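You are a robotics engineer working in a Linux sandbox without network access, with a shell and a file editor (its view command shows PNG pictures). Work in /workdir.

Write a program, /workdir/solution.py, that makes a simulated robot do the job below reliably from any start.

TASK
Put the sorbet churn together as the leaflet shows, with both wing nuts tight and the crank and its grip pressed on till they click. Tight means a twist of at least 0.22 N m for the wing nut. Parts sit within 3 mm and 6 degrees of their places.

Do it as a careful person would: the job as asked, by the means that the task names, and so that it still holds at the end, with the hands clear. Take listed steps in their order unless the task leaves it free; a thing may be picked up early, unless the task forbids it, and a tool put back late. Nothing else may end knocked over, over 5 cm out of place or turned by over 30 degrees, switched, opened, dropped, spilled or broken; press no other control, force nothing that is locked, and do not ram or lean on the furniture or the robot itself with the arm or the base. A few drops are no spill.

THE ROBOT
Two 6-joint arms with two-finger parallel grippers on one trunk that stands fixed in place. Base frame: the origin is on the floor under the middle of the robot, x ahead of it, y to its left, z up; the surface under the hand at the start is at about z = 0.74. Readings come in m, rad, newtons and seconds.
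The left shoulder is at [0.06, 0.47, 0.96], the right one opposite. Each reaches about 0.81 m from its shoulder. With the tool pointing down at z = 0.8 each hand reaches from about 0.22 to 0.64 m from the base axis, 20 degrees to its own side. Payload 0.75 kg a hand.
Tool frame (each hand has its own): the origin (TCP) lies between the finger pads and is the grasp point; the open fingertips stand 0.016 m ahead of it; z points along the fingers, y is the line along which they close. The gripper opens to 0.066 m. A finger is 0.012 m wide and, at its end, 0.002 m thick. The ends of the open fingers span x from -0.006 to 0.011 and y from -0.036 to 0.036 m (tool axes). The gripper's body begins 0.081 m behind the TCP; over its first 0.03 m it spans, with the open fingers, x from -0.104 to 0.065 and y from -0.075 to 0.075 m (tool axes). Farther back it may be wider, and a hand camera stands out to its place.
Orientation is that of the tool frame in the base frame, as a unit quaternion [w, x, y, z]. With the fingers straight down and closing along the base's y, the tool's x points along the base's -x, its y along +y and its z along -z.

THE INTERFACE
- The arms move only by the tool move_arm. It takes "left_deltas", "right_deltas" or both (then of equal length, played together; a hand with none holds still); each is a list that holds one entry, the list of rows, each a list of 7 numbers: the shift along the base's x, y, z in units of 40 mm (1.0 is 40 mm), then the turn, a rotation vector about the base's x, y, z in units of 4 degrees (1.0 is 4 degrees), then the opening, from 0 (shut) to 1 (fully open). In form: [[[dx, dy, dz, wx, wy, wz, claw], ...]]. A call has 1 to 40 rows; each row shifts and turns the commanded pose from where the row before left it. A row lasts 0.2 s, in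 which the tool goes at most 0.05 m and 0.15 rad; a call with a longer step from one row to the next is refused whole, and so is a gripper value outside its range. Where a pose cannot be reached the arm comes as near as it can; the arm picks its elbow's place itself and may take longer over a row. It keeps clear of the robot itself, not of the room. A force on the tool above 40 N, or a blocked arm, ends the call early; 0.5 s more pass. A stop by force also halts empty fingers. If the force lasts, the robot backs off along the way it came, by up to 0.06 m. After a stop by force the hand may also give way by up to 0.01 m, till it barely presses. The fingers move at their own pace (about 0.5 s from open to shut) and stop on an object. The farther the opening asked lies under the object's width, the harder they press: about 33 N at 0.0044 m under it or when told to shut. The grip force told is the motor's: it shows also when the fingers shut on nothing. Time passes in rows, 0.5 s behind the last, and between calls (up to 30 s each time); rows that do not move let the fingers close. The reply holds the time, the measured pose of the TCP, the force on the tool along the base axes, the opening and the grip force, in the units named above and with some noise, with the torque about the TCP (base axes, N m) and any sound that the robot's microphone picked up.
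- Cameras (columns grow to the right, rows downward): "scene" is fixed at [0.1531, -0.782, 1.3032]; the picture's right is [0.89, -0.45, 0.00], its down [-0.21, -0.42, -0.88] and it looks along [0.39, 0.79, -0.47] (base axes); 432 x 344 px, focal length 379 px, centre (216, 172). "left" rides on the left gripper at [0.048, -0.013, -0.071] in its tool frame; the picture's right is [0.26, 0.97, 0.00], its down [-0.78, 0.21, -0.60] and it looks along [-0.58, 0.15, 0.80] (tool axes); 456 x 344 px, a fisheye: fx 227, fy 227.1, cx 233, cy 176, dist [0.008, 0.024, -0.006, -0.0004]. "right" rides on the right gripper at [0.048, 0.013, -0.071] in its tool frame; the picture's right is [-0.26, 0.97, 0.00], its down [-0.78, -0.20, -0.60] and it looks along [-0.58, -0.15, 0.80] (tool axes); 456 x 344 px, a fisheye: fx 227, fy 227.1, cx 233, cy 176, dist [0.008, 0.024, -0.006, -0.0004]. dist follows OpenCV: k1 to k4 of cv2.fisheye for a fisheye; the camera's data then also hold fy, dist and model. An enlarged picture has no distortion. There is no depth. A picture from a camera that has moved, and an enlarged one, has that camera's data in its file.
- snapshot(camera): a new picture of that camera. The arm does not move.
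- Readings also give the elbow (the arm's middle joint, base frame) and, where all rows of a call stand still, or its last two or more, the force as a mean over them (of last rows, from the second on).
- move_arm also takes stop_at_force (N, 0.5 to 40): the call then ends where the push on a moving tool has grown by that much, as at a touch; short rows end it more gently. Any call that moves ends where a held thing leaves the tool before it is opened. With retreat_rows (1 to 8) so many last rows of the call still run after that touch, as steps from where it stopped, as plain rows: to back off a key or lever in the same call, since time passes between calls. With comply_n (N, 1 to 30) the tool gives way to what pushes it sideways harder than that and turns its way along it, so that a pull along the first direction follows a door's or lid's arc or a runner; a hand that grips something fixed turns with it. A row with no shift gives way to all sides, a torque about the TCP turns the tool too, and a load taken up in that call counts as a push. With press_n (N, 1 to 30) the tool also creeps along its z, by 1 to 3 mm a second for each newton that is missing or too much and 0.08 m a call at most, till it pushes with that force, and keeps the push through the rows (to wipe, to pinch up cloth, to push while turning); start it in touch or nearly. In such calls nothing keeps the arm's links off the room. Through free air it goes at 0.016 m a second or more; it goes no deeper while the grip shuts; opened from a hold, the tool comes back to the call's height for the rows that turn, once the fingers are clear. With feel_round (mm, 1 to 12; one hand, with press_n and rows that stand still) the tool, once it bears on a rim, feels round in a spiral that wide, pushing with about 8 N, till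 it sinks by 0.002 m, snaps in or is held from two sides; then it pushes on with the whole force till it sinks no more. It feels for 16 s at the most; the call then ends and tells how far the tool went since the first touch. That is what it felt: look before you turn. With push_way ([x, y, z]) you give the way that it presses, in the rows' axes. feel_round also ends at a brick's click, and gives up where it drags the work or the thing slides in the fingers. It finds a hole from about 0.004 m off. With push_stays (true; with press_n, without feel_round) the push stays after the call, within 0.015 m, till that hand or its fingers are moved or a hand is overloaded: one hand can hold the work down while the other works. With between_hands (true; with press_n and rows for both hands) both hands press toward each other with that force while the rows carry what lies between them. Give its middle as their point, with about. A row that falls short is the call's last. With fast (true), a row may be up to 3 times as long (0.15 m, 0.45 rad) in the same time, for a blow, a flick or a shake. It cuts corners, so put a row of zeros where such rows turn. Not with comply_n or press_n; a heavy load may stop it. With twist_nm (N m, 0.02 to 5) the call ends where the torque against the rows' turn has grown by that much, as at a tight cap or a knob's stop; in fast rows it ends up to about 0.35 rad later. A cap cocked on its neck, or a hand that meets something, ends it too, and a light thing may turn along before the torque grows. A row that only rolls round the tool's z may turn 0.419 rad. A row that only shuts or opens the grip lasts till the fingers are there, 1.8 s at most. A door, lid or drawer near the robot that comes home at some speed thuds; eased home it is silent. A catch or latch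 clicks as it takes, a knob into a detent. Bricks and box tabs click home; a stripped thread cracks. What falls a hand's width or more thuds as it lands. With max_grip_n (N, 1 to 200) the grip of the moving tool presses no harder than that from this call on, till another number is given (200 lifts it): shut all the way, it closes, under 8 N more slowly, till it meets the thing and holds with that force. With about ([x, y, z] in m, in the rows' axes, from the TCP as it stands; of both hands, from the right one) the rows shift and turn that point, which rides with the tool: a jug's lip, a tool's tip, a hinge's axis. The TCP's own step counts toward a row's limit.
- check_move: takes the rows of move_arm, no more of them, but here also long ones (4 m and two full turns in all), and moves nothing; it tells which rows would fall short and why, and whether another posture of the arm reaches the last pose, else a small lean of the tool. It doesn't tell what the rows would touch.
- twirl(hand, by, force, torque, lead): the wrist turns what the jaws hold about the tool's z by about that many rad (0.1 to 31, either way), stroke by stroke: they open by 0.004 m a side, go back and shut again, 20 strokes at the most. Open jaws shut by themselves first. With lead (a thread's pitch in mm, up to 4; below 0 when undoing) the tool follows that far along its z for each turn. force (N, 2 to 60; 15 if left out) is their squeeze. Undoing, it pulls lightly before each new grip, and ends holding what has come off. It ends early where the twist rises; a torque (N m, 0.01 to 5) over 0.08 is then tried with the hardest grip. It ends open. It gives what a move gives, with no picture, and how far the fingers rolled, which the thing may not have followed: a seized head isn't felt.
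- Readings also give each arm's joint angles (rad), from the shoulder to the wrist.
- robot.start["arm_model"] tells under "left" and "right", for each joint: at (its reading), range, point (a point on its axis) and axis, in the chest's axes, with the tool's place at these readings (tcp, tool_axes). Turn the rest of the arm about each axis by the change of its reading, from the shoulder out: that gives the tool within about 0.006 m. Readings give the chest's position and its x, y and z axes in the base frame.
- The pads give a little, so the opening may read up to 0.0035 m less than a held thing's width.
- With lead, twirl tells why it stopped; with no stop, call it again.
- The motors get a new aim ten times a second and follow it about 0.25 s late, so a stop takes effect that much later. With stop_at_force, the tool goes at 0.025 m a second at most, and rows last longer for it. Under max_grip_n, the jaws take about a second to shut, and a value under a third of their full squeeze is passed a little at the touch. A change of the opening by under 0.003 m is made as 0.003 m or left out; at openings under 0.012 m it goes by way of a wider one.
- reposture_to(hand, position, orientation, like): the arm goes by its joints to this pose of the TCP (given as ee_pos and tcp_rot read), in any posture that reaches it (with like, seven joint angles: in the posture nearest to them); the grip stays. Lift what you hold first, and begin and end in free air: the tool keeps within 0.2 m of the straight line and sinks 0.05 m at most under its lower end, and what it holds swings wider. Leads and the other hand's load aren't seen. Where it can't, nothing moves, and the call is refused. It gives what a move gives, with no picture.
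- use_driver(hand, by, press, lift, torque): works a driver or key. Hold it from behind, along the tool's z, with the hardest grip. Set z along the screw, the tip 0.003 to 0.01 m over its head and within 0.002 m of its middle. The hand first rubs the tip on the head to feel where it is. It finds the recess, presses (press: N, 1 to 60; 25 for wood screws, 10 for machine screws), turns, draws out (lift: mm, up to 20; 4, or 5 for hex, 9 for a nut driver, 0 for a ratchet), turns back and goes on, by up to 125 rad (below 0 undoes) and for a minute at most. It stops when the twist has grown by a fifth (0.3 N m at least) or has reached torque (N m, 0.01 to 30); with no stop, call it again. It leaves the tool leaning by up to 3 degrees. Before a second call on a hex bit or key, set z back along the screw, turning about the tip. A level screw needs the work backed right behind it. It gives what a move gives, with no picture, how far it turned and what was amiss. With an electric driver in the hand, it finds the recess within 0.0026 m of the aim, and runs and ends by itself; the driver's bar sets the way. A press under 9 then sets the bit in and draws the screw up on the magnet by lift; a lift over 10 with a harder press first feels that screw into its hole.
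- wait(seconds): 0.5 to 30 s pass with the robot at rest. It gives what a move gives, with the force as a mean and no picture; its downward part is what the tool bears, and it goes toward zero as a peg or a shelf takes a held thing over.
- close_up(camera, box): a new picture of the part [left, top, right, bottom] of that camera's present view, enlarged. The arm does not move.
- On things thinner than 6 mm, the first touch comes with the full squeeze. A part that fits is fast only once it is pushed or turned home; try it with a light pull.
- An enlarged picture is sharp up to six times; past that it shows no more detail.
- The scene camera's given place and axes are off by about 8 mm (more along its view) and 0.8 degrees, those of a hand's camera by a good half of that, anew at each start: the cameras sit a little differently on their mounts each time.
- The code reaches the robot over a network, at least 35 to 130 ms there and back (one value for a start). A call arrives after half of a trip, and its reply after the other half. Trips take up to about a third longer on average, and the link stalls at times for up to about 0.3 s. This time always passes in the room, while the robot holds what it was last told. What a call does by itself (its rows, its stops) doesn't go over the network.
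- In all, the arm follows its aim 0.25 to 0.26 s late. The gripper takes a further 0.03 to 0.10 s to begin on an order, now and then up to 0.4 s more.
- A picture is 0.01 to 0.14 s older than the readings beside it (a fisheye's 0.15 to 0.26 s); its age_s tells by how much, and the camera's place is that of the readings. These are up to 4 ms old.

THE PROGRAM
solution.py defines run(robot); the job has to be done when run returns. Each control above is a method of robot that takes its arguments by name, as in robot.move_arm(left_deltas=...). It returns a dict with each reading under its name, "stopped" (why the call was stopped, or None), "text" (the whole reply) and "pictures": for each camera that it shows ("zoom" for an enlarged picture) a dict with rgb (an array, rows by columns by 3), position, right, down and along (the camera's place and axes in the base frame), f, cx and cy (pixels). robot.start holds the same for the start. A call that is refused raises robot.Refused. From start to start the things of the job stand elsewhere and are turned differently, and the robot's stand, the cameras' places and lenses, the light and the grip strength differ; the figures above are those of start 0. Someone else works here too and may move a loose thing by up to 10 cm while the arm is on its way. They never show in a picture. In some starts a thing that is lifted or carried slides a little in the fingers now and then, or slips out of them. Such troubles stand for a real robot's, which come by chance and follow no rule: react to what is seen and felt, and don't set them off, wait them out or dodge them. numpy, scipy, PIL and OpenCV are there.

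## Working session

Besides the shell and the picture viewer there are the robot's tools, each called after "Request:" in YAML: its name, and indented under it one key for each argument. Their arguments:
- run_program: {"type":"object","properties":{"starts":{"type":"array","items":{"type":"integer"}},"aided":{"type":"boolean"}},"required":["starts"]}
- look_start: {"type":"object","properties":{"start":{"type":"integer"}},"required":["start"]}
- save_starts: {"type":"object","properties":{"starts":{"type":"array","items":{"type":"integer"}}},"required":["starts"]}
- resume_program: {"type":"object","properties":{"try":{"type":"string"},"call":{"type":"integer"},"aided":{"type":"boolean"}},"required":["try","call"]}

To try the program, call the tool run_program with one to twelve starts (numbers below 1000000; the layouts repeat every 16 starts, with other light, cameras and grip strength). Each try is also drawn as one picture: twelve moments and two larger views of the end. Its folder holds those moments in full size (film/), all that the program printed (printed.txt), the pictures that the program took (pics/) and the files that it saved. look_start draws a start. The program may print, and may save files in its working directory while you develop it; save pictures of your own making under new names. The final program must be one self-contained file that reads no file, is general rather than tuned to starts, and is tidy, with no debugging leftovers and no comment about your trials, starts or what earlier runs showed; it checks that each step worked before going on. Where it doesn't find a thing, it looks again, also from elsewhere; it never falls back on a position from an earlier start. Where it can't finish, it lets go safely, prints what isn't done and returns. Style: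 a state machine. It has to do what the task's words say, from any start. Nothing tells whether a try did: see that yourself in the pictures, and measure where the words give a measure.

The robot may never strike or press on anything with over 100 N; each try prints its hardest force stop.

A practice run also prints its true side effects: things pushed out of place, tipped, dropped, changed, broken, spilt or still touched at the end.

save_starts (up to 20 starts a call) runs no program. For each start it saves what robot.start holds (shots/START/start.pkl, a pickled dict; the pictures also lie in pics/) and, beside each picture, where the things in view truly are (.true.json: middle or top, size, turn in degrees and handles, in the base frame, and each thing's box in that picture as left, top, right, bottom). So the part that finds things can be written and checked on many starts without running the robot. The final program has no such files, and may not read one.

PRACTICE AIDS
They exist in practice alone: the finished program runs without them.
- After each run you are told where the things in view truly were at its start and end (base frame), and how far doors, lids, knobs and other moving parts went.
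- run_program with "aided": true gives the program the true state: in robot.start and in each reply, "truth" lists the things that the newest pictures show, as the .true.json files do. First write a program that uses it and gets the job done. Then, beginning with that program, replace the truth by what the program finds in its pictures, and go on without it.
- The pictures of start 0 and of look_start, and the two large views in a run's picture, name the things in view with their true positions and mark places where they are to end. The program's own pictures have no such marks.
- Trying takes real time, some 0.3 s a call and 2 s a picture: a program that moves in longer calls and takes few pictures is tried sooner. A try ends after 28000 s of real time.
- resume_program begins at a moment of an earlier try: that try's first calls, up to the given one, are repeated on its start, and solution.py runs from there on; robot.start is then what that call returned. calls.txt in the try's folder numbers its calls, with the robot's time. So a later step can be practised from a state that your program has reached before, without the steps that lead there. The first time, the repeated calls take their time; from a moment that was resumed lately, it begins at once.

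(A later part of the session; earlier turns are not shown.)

```bash
cd /workdir; cat src/d_arm.py src/e_plan.py
```

```text
# -------------------------------------------------------------------------------------------------------- arms

SAG = 6 * MM


def backlash(q):
    """How far each joint's aim has to lead it before its friction lets it move."""
    reach = ELBOW[0] * np.cos(q[1]) + ELBOW[1] * np.sin(q[1]) + FOREARM * np.sin(q[1] + q[2])
    return np.array([.17, 1.8 * reach, .37, .14, .19, .13]) * DEG


class Arm:
    """One arm with its gripper and camera. Its poses are true ones: the calibration is applied to all readings."""

    def __init__(self, robot, hand):
        self.robot, self.hand, self.claw, self.at_rest = robot, hand, 1., False
        self.note(robot.start)
        self.aim, self.lead, self.load = self.read, np.zeros(6), None
        self.first_picture = robot.start['pictures'][hand]
        self.calibration = Calibration(hand, inv(self.read) @ camera_pose(self.first_picture))
        self.gain = white_balance(self.first_picture)

    def note(self, reply):
        self.read = frame(Rotation.from_quat(np.roll(reply[self.hand + '_tcp_rot'], -1)).as_matrix(),
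                          reply[self.hand + '_ee_pos'])
        self.gap, self.force = reply[self.hand + '_finger_gap'], np.array(reply[self.hand + '_wrist_force'])
        return reply

    @property
    def q(self):
        return inverse(self.hand, self.read) + self.calibration.errors[:6]

    @property
    def tool(self):
        return self.calibration.true(self.read)

    def reading(self, q):
        """What the tool's pose reads at true joint angles."""
        return forward(self.hand, q - self.calibration.errors[:6])

    def play(self, aims, **options):
        """Commands one aim after the other, a row each; returns the last reply."""
        steps = offset(np.concatenate([[self.aim], aims[:-1]]), aims) / ([.04] * 3 + [4 * DEG] * 3)
        rows = np.c_[steps, np.full(len(steps), self.claw)].round(5).tolist()
        self.aim, self.at_rest = aims[-1], False
        for k in range(0, len(rows), 40):
            try:
                reply = self.note(self.robot.move_arm(**{self.hand + '_deltas': [rows[k:k + 40]]}, **options))
            except self.robot.Refused as refusal:
                self.aim = self.read
                raise Trouble(f'a move was refused: {refusal}')
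            if reply['stopped']:
                self.aim = self.read
                if not options:
                    raise Trouble(f'the {self.hand} arm stopped: {reply["stopped"]}')
                break
        return reply

    def follow(self, path, speed, **options):
        """Runs smoothly along joint angles that lie close together, at up to `speed` m a second.

        The aim leads each joint by its backlash, and keeps whatever bias it has besides.
        """
        poses = self.reading(path)
        steps = offset(poses[:-1], poses[1:])
        length = np.r_[0, np.cumsum(np.maximum(norm(steps[:, :3]), .3 * norm(steps[:, 3:])) + 1e-9)]
        rows = int(length[-1] / (.2 * speed)) + 1
        pace = np.minimum(1, np.minimum(np.arange(1, rows + 3), np.arange(rows + 2, 0, -1)) / 3) if rows > 2 else np.ones(rows)
        done = np.cumsum(pace) / pace.sum()
        marks = np.transpose([np.interp(np.r_[0, done] * length[-1], length, column) for column in path.T])
        bias, aims = offset(self.reading(path[0] + self.lead), self.aim), []
        for before, q in zip(marks, marks[1:]):
            self.lead = np.clip(self.lead + 4 * (q - before), *both(backlash(q)))
            aims.append(nudged(self.reading(q + self.lead), bias))
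        return self.play(np.array(aims), **options)

    def line(self, pose, speed=.08, **options):
        """Shifts the aim by the straight way from where the tool is to pose."""
        start = self.tool
        way = offset(start, pose)
        path = inverse(self.hand, np.array([nudged(start, k * way) for k in np.linspace(0, 1, 12)]))
        if not within(path[-1], -.12):
            raise Trouble(f'the {self.hand} arm does not reach')
        reply = self.follow(path, speed, **options)
        moved, play = self.q - path[0], backlash(self.q)
        lead = np.where(abs(moved) < .15 * DEG, self.lead + path[-1] - self.q, np.sign(moved))
        self.lead = np.clip(np.where(abs(path - path[0]).max(0) > .5 * DEG, self.lead, lead), -play, play)
        return reply

    def miss(self, pose, point=(0, 0, 0)):
        """The step from the tool's pose to `pose`, told at a point of the tool."""
        return offset(self.tool @ shift(*point), pose @ shift(*point))

    def reach(self, pose):
        """Goes straight to a pose, where nothing should be in the way."""
        self.line(pose)
        if self.force[2] > 12 and self.miss(pose)[2] < -4.5 * MM:
            raise Trouble(f'something is in the way of the {self.hand} hand')

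    def settle(self, pose, point=(0, 0, 0), close=.5 * MM, tries=5):
        """Corrects till a point of the tool is close to where it lies at pose."""
        for k in range(tries):
            miss = self.miss(pose, point) / (close * (1 + .15 * k))
            if norm(miss[:2]) < 1 and abs(miss[2]) < 2.5 and norm(miss[3:]) < 18:
                break
            self.reach(pose)

    def is_free(self):
        """Notes that nothing touches the arm, which tells where its aim lies."""
        self.aim = raised(self.reading(self.q + self.lead), SAG)

    def withdraw(self, length):
        """Draws the tool back along its fingers, or as far as the arm can."""
        poses = backed(self.tool, np.linspace(0, length, 12))
        self.line(poses[max(np.cumprod(within(inverse(self.hand, poses), -.05)).sum() - 1, 0)])

    def relax(self):
        """Brings the aim back to the tool, so that the arm no longer pushes."""
        self.lead = np.zeros(6)
        self.play(np.array([raised(self.read, SAG)]))

    def grip(self, gap):
        self.claw = min(gap / OPEN, 1.)
        self.play(np.array([self.aim]))

    def look(self, points=None):
        """A picture of the whole view, or enlarged round the points."""
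        if not self.at_rest:
            self.note(self.robot.wait(seconds=.5))
            self.at_rest = True
        if points is None:
            return self.posed(self.robot.snapshot(camera=self.hand)['pictures'][self.hand])
        view = self.posed(self.first_picture)
        uv = view.project(points)
        uv = uv[view.shows(points)]
        if not len(uv) or np.ptp(uv, axis=0).max() > 210:
            return self.look()
        half = max(38, np.ptp(uv, axis=0).max() * .55 + 8)
        middle = np.clip((uv.min(0) + uv.max(0)) / 2, half, view.size - half)
        corners = [int(v) for v in np.r_[middle - half, middle + half]]
        return self.posed(self.robot.close_up(camera=self.hand, box=corners)['pictures']['zoom'])

    def posed(self, data):
        return self.repose(Picture(data, self.gain), self.read, self.gap)

    def repose(self, picture, read, gap):
        tool = self.calibration.true(read)
        picture.pose, picture.fingers, picture.taken = tool @ self.calibration.mount, fingers(tool, gap), (read, gap)
        return picture


# ---------------------------------------------------------------------------------------------------- planning

HOVER, OPENING, REGRASP = .055, 16 * MM, 2.5


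def lattice(xs, ys, zs, step):
    """Points on the faces of a box (mm)."""
    axes = [np.linspace(a, b, int((b - a) / step) + 2) for a, b in (xs, ys, zs)]
    points = np.array(list(itertools.product(*axes)))
    return points[((points == points.min(0)) | (points == points.max(0))).any(1)] * MM


def thinned(points, step):
    return points[np.unique(np.floor(points / step), axis=0, return_index=True)[1]]


def spread_out(points, count, first=0):
    """The numbers of some points that lie far from each other."""
    chosen = [first]
    while len(chosen) < min(count, len(points)):
        chosen.append(int(norm(points[:, None] - points[chosen]).min(1).argmax()))
    return chosen


FINGER_POINTS = np.r_[thinned(FINGER.points, .012), [(x * MM, y * MM, .016) for x in both(5.5) for y in (1, 3)]]
BODY_POINTS = np.concatenate([lattice(both(22), both(75), (-105, -78), 22), lattice((38, 65), both(24), (-90, -64), 25),
                              lattice((-104, -40), both(28), (-150, -84), 30), lattice(both(40), both(36), (-235, -120), 38)])
FOREARM_POINTS = lattice(both(30), both(30), (60, 280), 60)


def hand_points(gap):
    side = FINGER_POINTS + (0, gap / 2, 0)
    return np.concatenate([side, side * (1, -1, 1), BODY_POINTS])


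class Part:
    """A part and where it is: loose on the table, or fitted in the churn."""

    def __init__(self, name, pose=None):
        self.name, self.kind, self.shape = name, KINDS[name], SHAPES[name]
        self.fitted, self.failed = False, []
        self.put(pose)

    def put(self, pose):
        self.pose = pose
        if pose is not None:
            self.skin = np.r_[self.shape.from_above(pose, 3 * MM)[0], move(pose, self.shape.points)]

    @property
    def middle(self):
        return move(self.pose, self.shape.middle)


class Room:
    """The heights of what stands on the table, and balls round the other arm: what a hand has to keep clear of."""
    STEP, LOW, CELLS = 4 * MM, np.array([-.2, -1.]), (320, 500)
    MARGINS = ((1, 2 * MM), (2, 8 * MM), (4, 22 * MM))
    PLACES = LOW + STEP * (np.moveaxis(np.indices(CELLS), 0, -1) + .5)

    def __init__(self, ground, skins=(), arms=()):
        self.heights, self.arms = ground.copy(), arms
        for skin in skins:
            np.maximum.at(self.heights.reshape(-1), self.cell(skin), skin[:, 2])
        self.grown = np.array([cv2.dilate(self.heights, cv2.getStructuringElement(cv2.MORPH_ELLIPSE, (2 * n + 1,) * 2))
                               + over for n, over in self.MARGINS]).reshape(len(self.MARGINS), -1)

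    @classmethod
    def cell(cls, points):
        i, j = (np.clip(((points[..., k] - cls.LOW[k]) / cls.STEP).astype(int), 0, cls.CELLS[k] - 1) for k in range(2))
        return i * cls.CELLS[1] + j

    def over(self, points, margin):
        return points[..., 2] - self.grown[margin, self.cell(points)]

    def clear(self, hand, q, points, margin):
        """Whether the arm, with points that ride on its tool, is clear at each of the joint angles."""
        upper, fore, tool = links(hand, q)
        margin = np.broadcast_to(margin, len(q))[:, None]
        clear = np.ones(len(q), bool)
        for some in (points[::7], points):
            for k in np.array_split(np.flatnonzero(clear), len(q) // 1000 + 1):
                clear[k] = self.over(move(tool[k], some), margin[k]).min(1) > -2 * MM
        k = np.flatnonzero(clear)
        arm, own = move(fore[k], FOREARM_POINTS), move(tool[k], points[::5])
        clear[k] = self.over(arm, 2).min(1) > 0
        for height in (.1, .17, .24):
            clear[k] &= norm(own - move(upper[k], (0, 0, height))[:, None]).min(1) > .065
        for other in self.arms:
            for centre, radius in self.balls(other) if other.hand != hand else ():
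                clear[k] &= norm(np.concatenate([own, arm[:, ::3]], 1) - centre).min(1) > radius + .025
        return clear

    @staticmethod
    def balls(arm):
        _, fore, tool = links(arm.hand, arm.q)
        return [(move(link, np.array(point) * MM), radius * MM) for link, point, radius in (
            (tool, (0, 0, -25), 55), (tool, (0, 0, -95), 85), (tool, (-70, 0, -115), 55), (tool, (0, 0, -190), 65),
            (fore, (0, 0, 220), 55), (fore, (0, 0, 140), 55), (fore, (0, 0, 60), 55), (fore, (0, 0, 0), 65))]

    def cost(self, hand, tools, gap, rise):
        """How awkward each tool pose is to come to from behind and from `rise` over it; infinite if it is not."""
        q, high, behind = (inverse(hand, poses) for poses in (tools, raised(tools, rise), backed(tools, min(rise, HOVER))))
        k = np.flatnonzero(within(np.array([q, high, behind]), .03).all(0)
                           & (np.maximum(abs(q - high), abs(q - behind)).max(1) < 1.2))
        k = k[self.clear(hand, q[k], hand_points(gap), 0)]
        k = k[self.clear(hand, behind[k], hand_points(gap), 1)]
        cost = np.full(len(q), np.inf)
        q, elbow = q[k], np.minimum(q[k, 2], high[k, 2])
        cost[k] = ((slant(-tools[k, :3, 2]) / .6) ** 2 + 3 * np.maximum(1 - elbow, 0) + 3 * np.maximum(.6 - q[:, 4], 0)
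                   + .1 * q[:, 3] ** 2 + .03 * q[:, 5] ** 2 + 2. * ~self.clear(hand, q, hand_points(gap + 8 * MM), 0))
        return cost

    def route(self, hand, start, goal, points, rng):
        """Joint angles from start to goal that keep clear, by way of raised postures if need be."""
        ends = forward(hand, np.array([start, goal]))

        def leg(a, b):
            return np.linspace(a, b, int(abs(b - a).max() / .025) + 2)

        def free(a, b):
            q = leg(a, b)
            corners = move(forward(hand, q), points[::40])
            away = np.min([norm(corners - move(end, points[::40])).max(1) for end in ends], 0)
            q, away = q[away > .012], away[away > .012]
            return not len(q) or self.clear(hand, q, points, np.digitize(away, (.035, .08))).all()

        def vias(q):
            lifts = np.outer(np.arange(0, 1, .12), (0, -1, .2, 0, .6, 0))
            ups = inverse(hand, raised(forward(hand, q), np.arange(.04, .25, .04)))
            loose = np.abs(rng.normal(0, .6, (25, 1))) * lifts[5] + rng.normal(0, .2, (25, 6))
            tried = np.clip(np.r_[q + lifts, ups[within(ups)], q + loose], np.minimum(Q_LOW, q), np.maximum(Q_HIGH, q))
            return [via for via in tried if free(q, via)]

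        if free(start, goal):
            return leg(start, goal)
        ways = sorted(((start, a, b, goal) for a, b in itertools.product(vias(start), vias(goal))),
                      key=lambda way: norm(np.diff(way, axis=0) * (1, 1, .8, .4, .5, .2)).sum())
        for way in ways[:400]:
            if free(way[1], way[2]):
                return np.concatenate([leg(a, b) for a, b in zip(way, way[1:])])
        raise Trouble(f'the {hand} arm has no clear way')

    def vantages(self, arm, target, distance, direction, cone, rng, count=4000):
        """Joint angles from which the camera sees the target over its fingers, and how far each strays from the wish."""
        towards = unit(direction + cone * rng.normal(0, .6, (count, 3)))
        length = distance * np.exp(rng.normal(0, .15, count))
        sight = turn('x', .07 * SIDE[arm.hand]) @ turn('y', -.3)
        tools = (frame(p=target + towards * length[:, None]) @ turn('z', heading(towards)) @ turn('y', slant(towards)) @ DOWN
                 @ turn('z', rng.uniform(-np.pi, np.pi, count)) @ inv(sight) @ shift(*-arm.calibration.mount[:3, 3]))
        q = inverse(arm.hand, tools)
        ray = target + towards[:, None] * np.arange(.03, distance * .7, .008)[:, None]
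        k = np.flatnonzero(within(q, .1) & (abs(q[:, 3]) < 1.5))
        k = k[self.clear(arm.hand, q[k], hand_points(OPEN), 2)]
        if len(k) < 10 and cone < 1:
            return self.vantages(arm, target, 1.1 * distance, direction, 1.5 * cone, rng)
        if not len(k):
            raise Trouble(f'the {arm.hand} camera has no place to look from')
        blocked = (ray[k, :, 2] < self.heights.flat[self.cell(ray[k])]).any(1)
        return q[k], (norm(towards[k] - unit(direction)) / cone) ** 2 + (np.log(length[k] / distance) / .25) ** 2 + 6 * blocked


Move = collections.namedtuple('Move', 'cost part hand grasp width pose is_goal')


def grasp_costs(room, kind, poses, rise, wanted=True):
    """For each pose of a part, each hand and each grasp: the least cost over the part's like turns, and that turn."""
    costs = np.full((len(poses), len(HANDS), len(kind.grasps), len(kind.alike)), np.inf)
    wanted = np.broadcast_to(wanted, costs.shape[1:3])
    for (h, hand), width in itertools.product(enumerate(HANDS), np.unique(kind.widths)):
        grasps = np.flatnonzero(wanted[h] & (kind.widths == width))
        for k in np.array_split(np.arange(len(poses)), len(poses) * len(grasps) * len(kind.alike) // 20000 + 1):
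            tools = poses[k, None, None] @ kind.alike @ kind.grasps[grasps, None]
            level = (abs(tools[..., 2, 1]) < .25) & (tools[..., 2, 2] < -.3)
            cost = np.full(level.shape, np.inf)
            cost[level] = room.cost(hand, tools[level], width + OPENING, rise)
            costs[k[:, None], h, grasps] = cost
    return costs.min(-1), costs.argmin(-1)


def cheapest_move(part, goals, rise, suited, stops, rooms, must_stop):
    """The first of the moves that bring a part to one of its goals, by way of stops on the table if need be.

    Only the suited grasps may bring it to a goal. The rooms are those round the part, the stops and the goals.
    """
    kind, (room, stop_room, goal_room) = part.kind, rooms
    take, take_turn = (a[0] for a in grasp_costs(room, kind, part.pose[None], HOVER))
    for hand, tool in part.failed:
        near = norm(offset(tool, part.pose @ kind.alike[take_turn] @ kind.grasps) * (30, 30, 30, 2, 2, 2)) < 1
        take[HANDS.index(hand)] += 2 * near[HANDS.index(hand)]
    ends, turns = grasp_costs(goal_room, kind, goals, rise, suited)
    direct, poses, first = ends.min(0), goals, ends + (np.inf if must_stop else 0)
    if (take + first).min() > 1.5 * REGRASP and np.isfinite(take).any():
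        places, waste = stops()
        via, via_turns = grasp_costs(stop_room, kind, places, HOVER, np.isfinite(take) | np.isfinite(direct))
        onward = direct
        for _ in range(2):
            stopping = via + (REGRASP + waste + (via + onward).min((1, 2)))[:, None, None]
            onward = np.minimum(direct, stopping.min(0, initial=np.inf))
        poses, first, turns = np.r_[goals, places], np.r_[first, stopping], np.r_[turns, via_turns]
    total = take + first
    p, h, g = np.unravel_index(total.argmin(), total.shape)
    start_turn = kind.alike[take_turn[h, g]]
    return Move(total.min(), part, HANDS[h], start_turn @ kind.grasps[g], kind.widths[g],
                poses[p] @ kind.alike[turns[p, h, g]] @ inv(start_turn), p < len(goals))
```

```bash
cd /workdir; cat src/f_bench.py src/g_hands.py
```

```text
# ------------------------------------------------------------------------------------------------------- bench

ON_TABLE = (8, 8, .7, .2, .2, 10)
LEAST_QUALITY = {'tub': .3, 'can': .36, 'pack': .28, 'dasher': .32, 'lid': .38, 'bridge': .38, 'bush': .36, 'nut': .38,
                 'crank': .3, 'grip': .32}
WHOLE_TABLE = (.1, -.72), (.92, .62)
OVERVIEW = {'right': ((.3, -.05), (.3, -.25), (.3, -.47), (.5, -.45), (.68, -.52), (.68, -.33), (.5, -.25), (.64, -.15)),
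            'left': ((.33, .12), (.55, .2), (.55, .42), (.33, .38))}


class Lost(Trouble):
    """A part is not where it was."""

    def __init__(self, part):
        super().__init__(f'the {part.name} is not where it was')
        self.part = part


class Bench:
    """The arms, the table and the parts on it, with the skills of moving about and finding things."""

    def __init__(self, robot):
        self.rng = np.random.default_rng(0)
        self.arms = {hand: Arm(robot, hand) for hand in HANDS}
        self.parts = [Part(name) for name in ('tub', 'pack', 'pack', 'pack', 'pack', 'can', 'lid', 'bridge', 'dasher',
                                              'crank', 'grip', 'bush', 'nut', 'nut')]
        self.tub = self.parts[0]
        x = Room.PLACES[..., 0]
        self.bare, self.front = None, .18
        self.ground = self.with_robot(TABLE + np.where(x > .6, .27, .21))

    @staticmethod
    def with_robot(heights):
        places = Room.PLACES
        heights = np.where((places[..., 0] < .1) & (abs(places[..., 1]) < .25), 1.6, heights)
        for shoulder in SHOULDER.values():
            heights = np.where(norm(places - shoulder[:2]) < .09, shoulder[2] + .03, heights)
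        return np.float32(heights)

    def named(self, name):
        return [part for part in self.parts if part.name == name]

    def standing(self, *but):
        """The parts whose place is known and that are in no hand."""
        held = [arm.load.part for arm in self.arms.values() if arm.load]
        return [part for part in self.parts if part.pose is not None and part not in (*but, *held)]

    def others(self, *but):
        """The (shape, pose) of all that may hide something."""
        return [(part.shape, part.pose) for part in self.standing(*but)] + [
            (arm.load.part.shape, arm.tool @ arm.load.pose) for arm in self.arms.values()
            if arm.load and arm.load.part not in but]

    def room(self, *but, arms=False):
        return Room(self.ground, [part.skin for part in self.standing(*but)], list(self.arms.values()) if arms else ())

    # ---- moving

    def travel(self, arm, q):
        points = hand_points(arm.gap)
        if arm.load:
            points = np.r_[points, move(arm.load.pose, thinned(arm.load.part.shape.points, .01))]
        path = self.room(arms=True).route(arm.hand, arm.q, q, points, self.rng)
        arm.follow(path, .15 if arm.load else .19)
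        arm.is_free()

    def park(self, arm):
        """Takes an arm up and out of the other's way."""
        q = inverse(arm.hand, shift(.2, -.68 * SIDE[arm.hand], 1.14) @ turn('z', -SIDE[arm.hand]) @ DOWN)
        if abs(arm.q - q)[:3].max() > .1:
            self.travel(arm, q)

    def other(self, arm):
        return self.arms[HANDS[1 - HANDS.index(arm.hand)]]

    def use(self, hand, point=None):
        """An arm, with the other out of its way: parked, unless it is far from the point where this one works."""
        other = self.other(self.arms[hand])
        if point is None or norm((other.tool[:3, 3] - point)[:2]) < .3 or SIDE[hand] * (point[1] - other.tool[1, 3]) > 0:
            self.park(other)
        return self.arms[hand]

    def nearest(self, point):
        return self.use('left' if point[1] > .06 else 'right')

    def aim(self, arm, target, distance, direction=None, cone=.35):
        """Brings a camera to look at the target, by default from as nearly over it as the arm likes."""
        inward = (SHOULDER[arm.hand] - target) * (1, 1, 0)
        direction = UP + unit(inward) * max(norm(inward) - .5, 0) / .3 if direction is None else direction
        q, stray = self.room(arms=True).vantages(arm, target, distance, direction, cone, self.rng)
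        self.travel(arm, q[(stray + .5 * norm((q - arm.q) * (1, 1, 1, 1, 1, .7))).argmin()])

    # ---- calibrating and finding

    def calibrate(self):
        """Finds the tub, and learns each arm's errors from views of it."""
        sightings, pictures = {arm.calibration: [] for arm in self.arms.values()}, []
        for hand in HANDS:
            arm = self.use(hand)
            inward = np.array([-.45, -.4 * SIDE[hand], 1])
            for y in (0, -.15, .15, -.3, .3):
                if self.tub.pose is None:
                    self.aim(arm, np.array([.52, y, TABLE + .1]), .42, inward)
                    self.sight_tub(arm, sightings)
            if self.tub.pose is None:
                raise Trouble('the tub is not to be seen')
            q, stray = self.room(arms=True).vantages(arm, self.tub.middle, .32, inward, .8, self.rng)
            q = q[stray < max(1.5, np.quantile(stray, .3))]
            q = q[spread_out(q * (1, 1, 1, 1, 1, .6), 7, norm(q - arm.q).argmin())]
            for posture in sorted(q, key=lambda posture: posture[5] * np.sign(-arm.q[5] + 1e-9)):
                self.travel(arm, posture)
                self.sight_tub(arm, sightings)
            if len(sightings[arm.calibration]) < 4:
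                raise Trouble(f'the {hand} arm could not be calibrated')
            pictures += [(arm, picture) for picture in self.overview(arm)]
        for arm, picture in pictures:
            arm.repose(picture, *picture.taken).slack = doubt(picture.pose, (.7, .7, .7, .1, .1, .1))
        return [picture for _, picture in pictures]

    def sight_tub(self, arm, sightings):
        tub, picture = self.tub, arm.look()
        if tub.pose is None:
            chart, yaws = Chart([picture], (.25, -.4), (.85, .4)), tub.kind.yaws(np.eye(4))
        else:
            chart = Chart([picture], tub.pose[:2, 3] - .19, tub.pose[:2, 3] + .19)
            yaws = heading(tub.pose[:, 0]) + np.array([-6, 0, 6]) * DEG
        for _, guess in chart.find(tub.shape, np.eye(4), yaws, 1):
            wide = doubt(guess, (10, 10, 10, 3, 3, 5))
            fit = Fit(tub.shape, guess, wide, [picture], coarse=6 * MM, fine=1.5 * MM)
            closer = arm.look(move(fit.pose, tub.shape.points))
            fit = Fit(tub.shape, fit.pose, wide, [picture, closer], coarse=1.5 * MM)
            if fit.quality > LEAST_QUALITY['tub']:
                axes = np.kron(np.eye(2), picture.pose[:3, :3])
                spread = axes.T @ (fit.covariance + doubt(fit.pose, (.5, .5, .5, .1, .1, .1), picture.pose)) @ axes
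                sightings[arm.calibration].append(
                    (arm.read, inv(picture.pose) @ fit.pose, np.linalg.cholesky(np.linalg.inv(spread)).T))
                tub.put(calibrate(sightings, guess if tub.pose is None else tub.pose))

    def overview(self, arm):
        pictures = []
        for place in OVERVIEW[arm.hand]:
            self.aim(arm, np.array([*place, TABLE]), .36)
            pictures.append(arm.look())
        return pictures

    def survey(self, pictures):
        """Maps the table, finds all parts on it, and takes whatever else stands there for an obstacle."""
        chart = Chart(pictures, *WHOLE_TABLE)
        cells = ((Room.PLACES - chart.low) / chart.STEP)[..., ::-1]
        bare = cv2.remap(np.uint8(chart.bare()), np.float32(cells), None, cv2.INTER_NEAREST)
        bare = cv2.morphologyEx(bare, cv2.MORPH_OPEN, np.ones((3, 3)))
        x, y = np.moveaxis(Room.PLACES, -1, 0)
        self.bare = bare > 0
        self.hunt(chart, usual=True)
        self.search()
        footprints = np.concatenate([part.skin for part in self.standing()])
        self.front = chart.front(footprints[:, 0].min())
        self.bare &= x > self.front
        i, j = np.unravel_index(Room.cell(footprints), Room.CELLS)
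        among = cv2.fillConvexPoly(np.zeros(Room.CELLS, np.uint8), cv2.convexHull(np.int32(np.c_[j, i])), 1) > 0
        unknown = np.uint8(~self.bare & ~among & (x > self.front) & (y < footprints[:, 1].max() + .1))
        for operation, size in ((cv2.MORPH_OPEN, 3), (cv2.MORPH_CLOSE, 11), (cv2.MORPH_OPEN, 10)):
            unknown = cv2.morphologyEx(unknown, operation, np.ones((size, size))) * ~among
        depth = cv2.distanceTransform(unknown, cv2.DIST_L2, 3) * Room.STEP
        self.bare = (self.bare | among) & (y < footprints[:, 1].max() + .02)
        self.ground = self.with_robot(TABLE - 2 * MM + unknown * np.minimum(.02 + 1.6 * depth, .27))

    def missing(self):
        return [part for part in self.parts if part.pose is None]

    def search(self, near=None):
        """Looks for the missing parts: round a place first, then over the whole table, each time from elsewhere."""
        for whole in (False, False, True, True)[2 * (near is None):]:
            if not self.missing():
                return
            if whole:
                pictures = [picture for hand in HANDS for picture in self.overview(self.use(hand))]
            else:
                arm, pictures = self.nearest(near), []
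                for _ in range(3):
                    self.aim(arm, near + (*self.rng.uniform(-.08, .08, 2), 0), .34)
                    pictures.append(arm.look())
            chart = Chart(pictures, *(WHOLE_TABLE if whole else (near[:2] - .26, near[:2] + .26)))
            for usual in (True, False):
                self.hunt(chart, usual)
        if self.missing():
            raise Trouble(f'the {self.missing()[0].name} is not to be found')

    def hunt(self, chart, usual):
        """Looks in a chart for the missing parts, resting in their usual ways or in others."""
        cells = Room.cell(chart.places())
        from_table = cv2.distanceTransform(np.uint8(~self.bare), cv2.DIST_L2, 3).flat[cells] * Room.STEP
        for kind in dict.fromkeys(part.kind for part in self.missing()):
            wanted = [part for part in self.missing() if part.kind is kind]
            rests = kind.usual if usual else kind.rests[len(kind.usual):]
            taken = Room(np.zeros(Room.CELLS, np.float32), [part.skin for part in self.standing()]).grown[0][cells] > TABLE
            allowed = ~taken & (from_table < kind.shape.radius) & (chart.places()[..., 0] > self.front)
            found = sorted((candidate for rest in rests
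                            for candidate in chart.find(kind.shape, rest, kind.yaws(rest), len(wanted) + 3, allowed)),
                           key=lambda candidate: -candidate[0])
            tried = []
            for place in (move(pose, kind.shape.middle) for _, pose in found):
                if wanted and len(tried) < len(wanted) + 4 and all(norm(place - other) > .025 for other in tried):
                    tried.append(place)
                    fit = self.confirm(kind, place, chart.pictures)
                    known = [part.middle for part in self.standing() if part.kind is kind]
                    if fit and all(norm(move(fit.pose, kind.shape.middle) - other) > .018 for other in known):
                        wanted.pop().put(fit.pose)

    def confirm(self, kind, place, pictures):
        """The fit of a part near a place, if it is there: a small part is looked at from close by."""
        size = kind.shape.radius
        if size < .058:
            arm = self.nearest(place)
            self.aim(arm, place, .27)
            pictures = [arm.look(place + lattice(*[both(size / MM)] * 2, both(10), 30))]
        else:
            pictures = sorted((p for p in pictures if p.shows(place[None])[0]), key=lambda p: slant(p.eye - place))[:4]
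        chart, fits = Chart(pictures, place[:2] - size - .04, place[:2] + size + .04), []
        near = norm(chart.places() - place[:2]) < .03
        for rest in kind.rests:
            for _, pose in chart.find(kind.shape, rest, kind.yaws(rest), 1, near):
                spot = frame(p=(pose @ inv(rest))[:3, 3])
                for guess in (pose, spot @ turn('z', np.pi) @ inv(spot) @ pose)[:1 + (abs(rest[2, 2]) < .9)]:
                    fits.append(Fit(kind.shape, guess, doubt(guess, ON_TABLE), pictures, self.others()))
        best = max(fits, key=lambda fit: fit.quality, default=None)
        return best if best and best.quality > LEAST_QUALITY[kind.name] else None


# ---------------------------------------------------------------------------------------------------- handling

IN_HAND = (1.5, 1, 1.5, 2, 4, 3)
AXLE, SPARE = .07, 14 * MM


class Load:
    """A part in a hand: its pose in the tool's frame and its width between the fingers."""

    def __init__(self, part, pose, width):
        self.part, self.pose, self.width = part, pose, width


class Handler(Bench):
    """Picks parts up, sets them down and draws the tub over the table."""

    def __init__(self, robot):
        super().__init__(robot)
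        self.reserved = np.zeros((0, 3))

    def sight(self, arm, part, spread=ON_TABLE):
        """Measures a standing part with one camera."""
        picture = arm.look(move(part.pose, part.shape.points) + self.rng.uniform(-.01, .01, part.shape.points.shape))
        fit = Fit(part.shape, part.pose, doubt(part.pose, spread), [picture], self.others(part))
        if fit.quality < LEAST_QUALITY[part.name]:
            raise Lost(part)
        part.put(fit.pose)

    def take(self, arm, part, grasp, width):
        """Shuts the fingers on a part, after a last look at it."""
        arm.claw = min((width + OPENING) / OPEN, 1.)
        self.travel(arm, inverse(arm.hand, backed(part.pose @ grasp, HOVER)))
        self.sight(arm, part, (4, 4, 1.5, .5, .5, 5))
        tool = part.pose @ grasp
        tool = nudged(tool, np.r_[0, 0, 0, np.cross(tool[:3, 1], unit(tool[:3, 1] * (1, 1, 0)))])
        tool = raised(tool, max(TABLE + MM - move(tool, FINGER_POINTS)[:, 2].min(), 0))
        part.failed.append((arm.hand, tool))
        for length in (.025, .008):
            arm.reach(backed(tool, length))
        arm.settle(tool, close=.9 * MM)
        if norm(arm.miss(tool)[:3]) > 4 * MM:
            raise Trouble(f'the fingers did not get to the {part.name}')
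        arm.grip(0)
        if not max(width - 4.5 * MM, .3 * MM) < arm.gap < width + 2.5 * MM:
            raise Trouble(f'the fingers did not get the {part.name}')
        part.failed.pop()
        arm.load = Load(part, inv(tool) @ part.pose, width)

    def pick(self, arm, part, grasp, width):
        self.take(arm, part, grasp, width)
        arm.line(raised(arm.tool, HOVER))
        self.feel(arm)

    def feel(self, arm):
        """Measures how a part sits in the fingers, with that hand's camera."""
        load = arm.load
        picture = arm.look(move(arm.tool @ load.pose, load.part.shape.points))
        guess = arm.tool @ load.pose
        fit = Fit(load.part.shape, guess, doubt(guess, IN_HAND, arm.tool), [picture])
        if fit.quality > LEAST_QUALITY[load.part.name]:
            load.pose = inv(arm.tool) @ fit.pose

    def release(self, arm):
        """Opens the fingers and draws them back."""
        load = arm.load
        load.part.put(arm.tool @ load.pose)
        arm.grip(load.width + OPENING)
        arm.load = None
        arm.withdraw(HOVER)

    def set_down(self, arm, pose):
        part = arm.load.part
        self.travel(arm, inverse(arm.hand, raised(pose @ inv(arm.load.pose), HOVER)))
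        self.feel(arm)
        tool = pose @ inv(arm.load.pose)
        for height in (.025, .007):
            arm.reach(raised(tool, height))
        arm.line(raised(tool, -3 * MM))
        self.release(arm)
        part.put(pose)
        self.sight(arm, part, (4, 4, 1.5, .5, .5, 5))

    def stops(self, part, rests):
        """Free places on the table for a part, and a cost for each that favours leaving wide spaces whole."""
        empty = self.bare & (self.room(part).heights < TABLE + MM) & (self.from_reserved(part) > .012)
        free = cv2.distanceTransform(np.uint8(empty), cv2.DIST_L2, 5) * Room.STEP
        reach = np.min([norm(Room.PLACES - shoulder[:2]) for shoulder in SHOULDER.values()], 0)
        poses = []
        for rest in rests:
            outline = thinned(move(rest, part.shape.points) * (1, 1, 0), .008)
            cells = (free > np.ptp(outline, axis=0)[:2].min() / 2 + SPARE) & (reach > .27) & (reach < .68)
            spots = shift(*Room.PLACES[::2, ::2][cells[::2, ::2]].T, TABLE)
            for yaw in np.arange(0, 2 * np.pi if len(part.kind.yaws(rest)) > 1 else .1, np.pi / 6):
                fitting = spots[free.flat[Room.cell(move(spots @ turn('z', yaw), outline))].min(-1) > SPARE]
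                while len(fitting):
                    spot = fitting[(free + .05 * reach).flat[Room.cell(fitting[:, :2, 3])].argmin()]
                    poses.append(spot @ turn('z', yaw) @ rest)
                    fitting = fitting[norm((fitting - spot)[:, :2, 3]) > .07]
        poses = np.array(poses).reshape(-1, 4, 4)
        return poses, 8 * np.minimum(free.flat[Room.cell(move(poses, part.shape.middle))], .1)

    # ---- the tub

    def tub_goal(self):
        """Where both arms reach into the tub, and the right hand stands upright over both studs."""
        x = max(self.front + .095, .38)
        reach = min(.5 + (x - .38) / 2, .53)
        way = np.array([x - SHOULDER['right'][0], 0])
        way[1] = np.sqrt(reach ** 2 - way[0] ** 2)
        now = heading(self.tub.pose[:, 0])
        return shift(*SHOULDER['right'][:2] + way, TABLE) @ turn('z', now + wrap(heading(way) + np.pi / 2 - now, np.pi))

    def tub_is_handy(self):
        studs = move(self.tub.pose, [(k * STUD, 0, 0) for k in both(1)])
        miss = offset(self.tub.pose, self.tub_goal())
        return norm(studs[:, :2] - SHOULDER['right'][:2]).max() < .547 and norm(miss[:2]) < .025 and miss[0] < .015

    def tub_way(self, grip, goal):
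        """The poses by which the tub, led by a point of its rim, comes to its goal: it trails like a cart."""
        axle = shift(*-AXLE * unit(grip[:2])) @ turn('z', heading(grip))
        start, end = self.tub.pose @ axle, goal @ axle
        way, first = end[:2, 3] - start[:2, 3], heading(start[:, 0])
        course = first + wrap(heading(way) - first) if norm(way) > .012 else first
        marks = np.array([(*start[:2, 3], first), (*start[:2, 3], course), (*end[:2, 3], course),
                          (*end[:2, 3], course + wrap(heading(end[:, 0]) - course))])
        length = np.r_[0, np.cumsum(norm(np.diff(marks, axis=0) * (1, 1, .16)) + 1e-9)]
        x, y, yaw = (np.interp(np.linspace(0, length[-1], 40), length, column) for column in marks.T)
        return shift(x, y, TABLE) @ turn('z', yaw) @ inv(axle), length[-1] / 39

    def plan_draw(self):
        """The hand, the grasp and the tub's poses of the pull that brings it nearest to its goal."""
        tub, goal, plans = self.tub, self.tub_goal(), []
        room = Room(self.ground, [tub.skin])
        grasps = (tub.kind.alike[:, None] @ tub.kind.grasps).reshape(-1, 4, 4)
        for hand in HANDS:
            costs = room.cost(hand, tub.pose @ grasps, tub.kind.widths[0] + OPENING, HOVER)
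            for grasp, cost in zip(grasps[costs < np.inf], costs[costs < np.inf]):
                poses, step = self.tub_way(grasp[:3, 3], goal)
                q = inverse(hand, poses @ grasp)
                good = within(q, .08) & within(inverse(hand, backed(poses @ grasp, HOVER)), .03)
                done = int(np.cumprod(good & (abs(np.diff(q, axis=0, prepend=q[:1])).max(1) < .2)).sum())
                if done > 3:
                    left = norm(offset(poses[done - 1], goal) * (1, 1, 1, 0, 0, .1))
                    plans.append((left + .35 * step * done + .004 * cost, hand, grasp, poses[:done]))
        if not plans:
            raise Trouble('no hand can draw the tub')
        return min(plans, key=lambda plan: plan[0])[1:]

    def reserve(self, grasp, poses):
        """Notes the space that the tub and the hand that draws it pass through."""
        goal = self.tub_goal()
        sweep = np.r_[poses, [nudged(poses[-1], k * offset(poses[-1], goal)) for k in np.linspace(0, 1, 20)]]
        tub = thinned(move(inv(self.tub.pose), self.tub.skin), 6 * MM)
        tub[:, 2] = np.where(norm(tub[:, :2]) < .1, 0, .095)
        tools = np.r_[poses @ grasp, backed(poses[[0, -1]] @ grasp, HOVER)]
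        self.reserved = np.r_[move(sweep, tub).reshape(-1, 3), move(tools, hand_points(.03)).reshape(-1, 3)]

    def from_reserved(self, part):
        """How far each cell lies from the reserved space, as far as that is low enough to matter to a part."""
        outside = np.ones(Room.CELLS, np.uint8)
        outside.flat[Room.cell(self.reserved[self.reserved[:, 2] < part.skin[:, 2].max() + .015])] = 0
        return cv2.distanceTransform(outside, cv2.DIST_L2, 5) * Room.STEP

    def in_the_way(self):
        return [part for part in self.standing(self.tub)
                if not part.fitted and self.from_reserved(part).flat[Room.cell(part.skin)].min() < SPARE]

    def draw(self, hand, grasp, poses):
        """Draws the tub along, lifting a little so that it does not tip. The aim leads by as much as the arm trails."""
        arm, tub = self.use(hand), self.tub
        self.take(arm, tub, grasp, tub.kind.widths[0])
        path = arm.reading(inverse(hand, poses @ grasp))
        ways = unit(np.gradient(path[:, :3, 3], axis=0))
        lead, lift = .015, np.r_[UP * .018, 0, 0, 0]
        arm.play(np.array([nudged(arm.aim, lift)]))
        for stretch in np.array_split(np.arange(1, len(path)), min(6, len(path) - 1)):
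            aims = [nudged(path[k], lift + np.r_[lead * ways[k], 0, 0, 0]) for k in stretch]
            arm.play(np.array([nudged(arm.aim, share * offset(arm.aim, aims[0])) for share in (.3, .6)] + aims))
            lead = np.clip(offset(arm.read, arm.aim)[:3] @ ways[stretch[-1]], .01, .055)
        arm.relax()
        self.release(arm)
        self.find_tub(arm, tub.pose)

    def find_tub(self, arm, near):
        """Measures the tub anew; what is fitted in it has gone along."""
        tub, before = self.tub, self.tub.pose
        for distance in (.3, .42, .36):
            self.aim(arm, move(near, tub.shape.middle), distance, np.array([-.4, -.4 * SIDE[arm.hand], 1]))
            picture = arm.look()
            chart = Chart([picture], near[:2, 3] - .25, near[:2, 3] + .25)
            for _, guess in chart.find(tub.shape, np.eye(4), tub.kind.yaws(np.eye(4)), 1):
                guess = min(guess @ tub.kind.alike, key=lambda pose: norm(offset(pose, near)))
                fit = Fit(tub.shape, guess, doubt(guess, ON_TABLE), [picture, arm.look(move(guess, tub.shape.points))])
                if fit.quality > LEAST_QUALITY['tub']:
                    for part in self.standing():
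                        if part.fitted or part is tub:
                            part.put(fit.pose @ inv(before) @ part.pose)
                    return
        raise Trouble('the tub is not to be seen')
```

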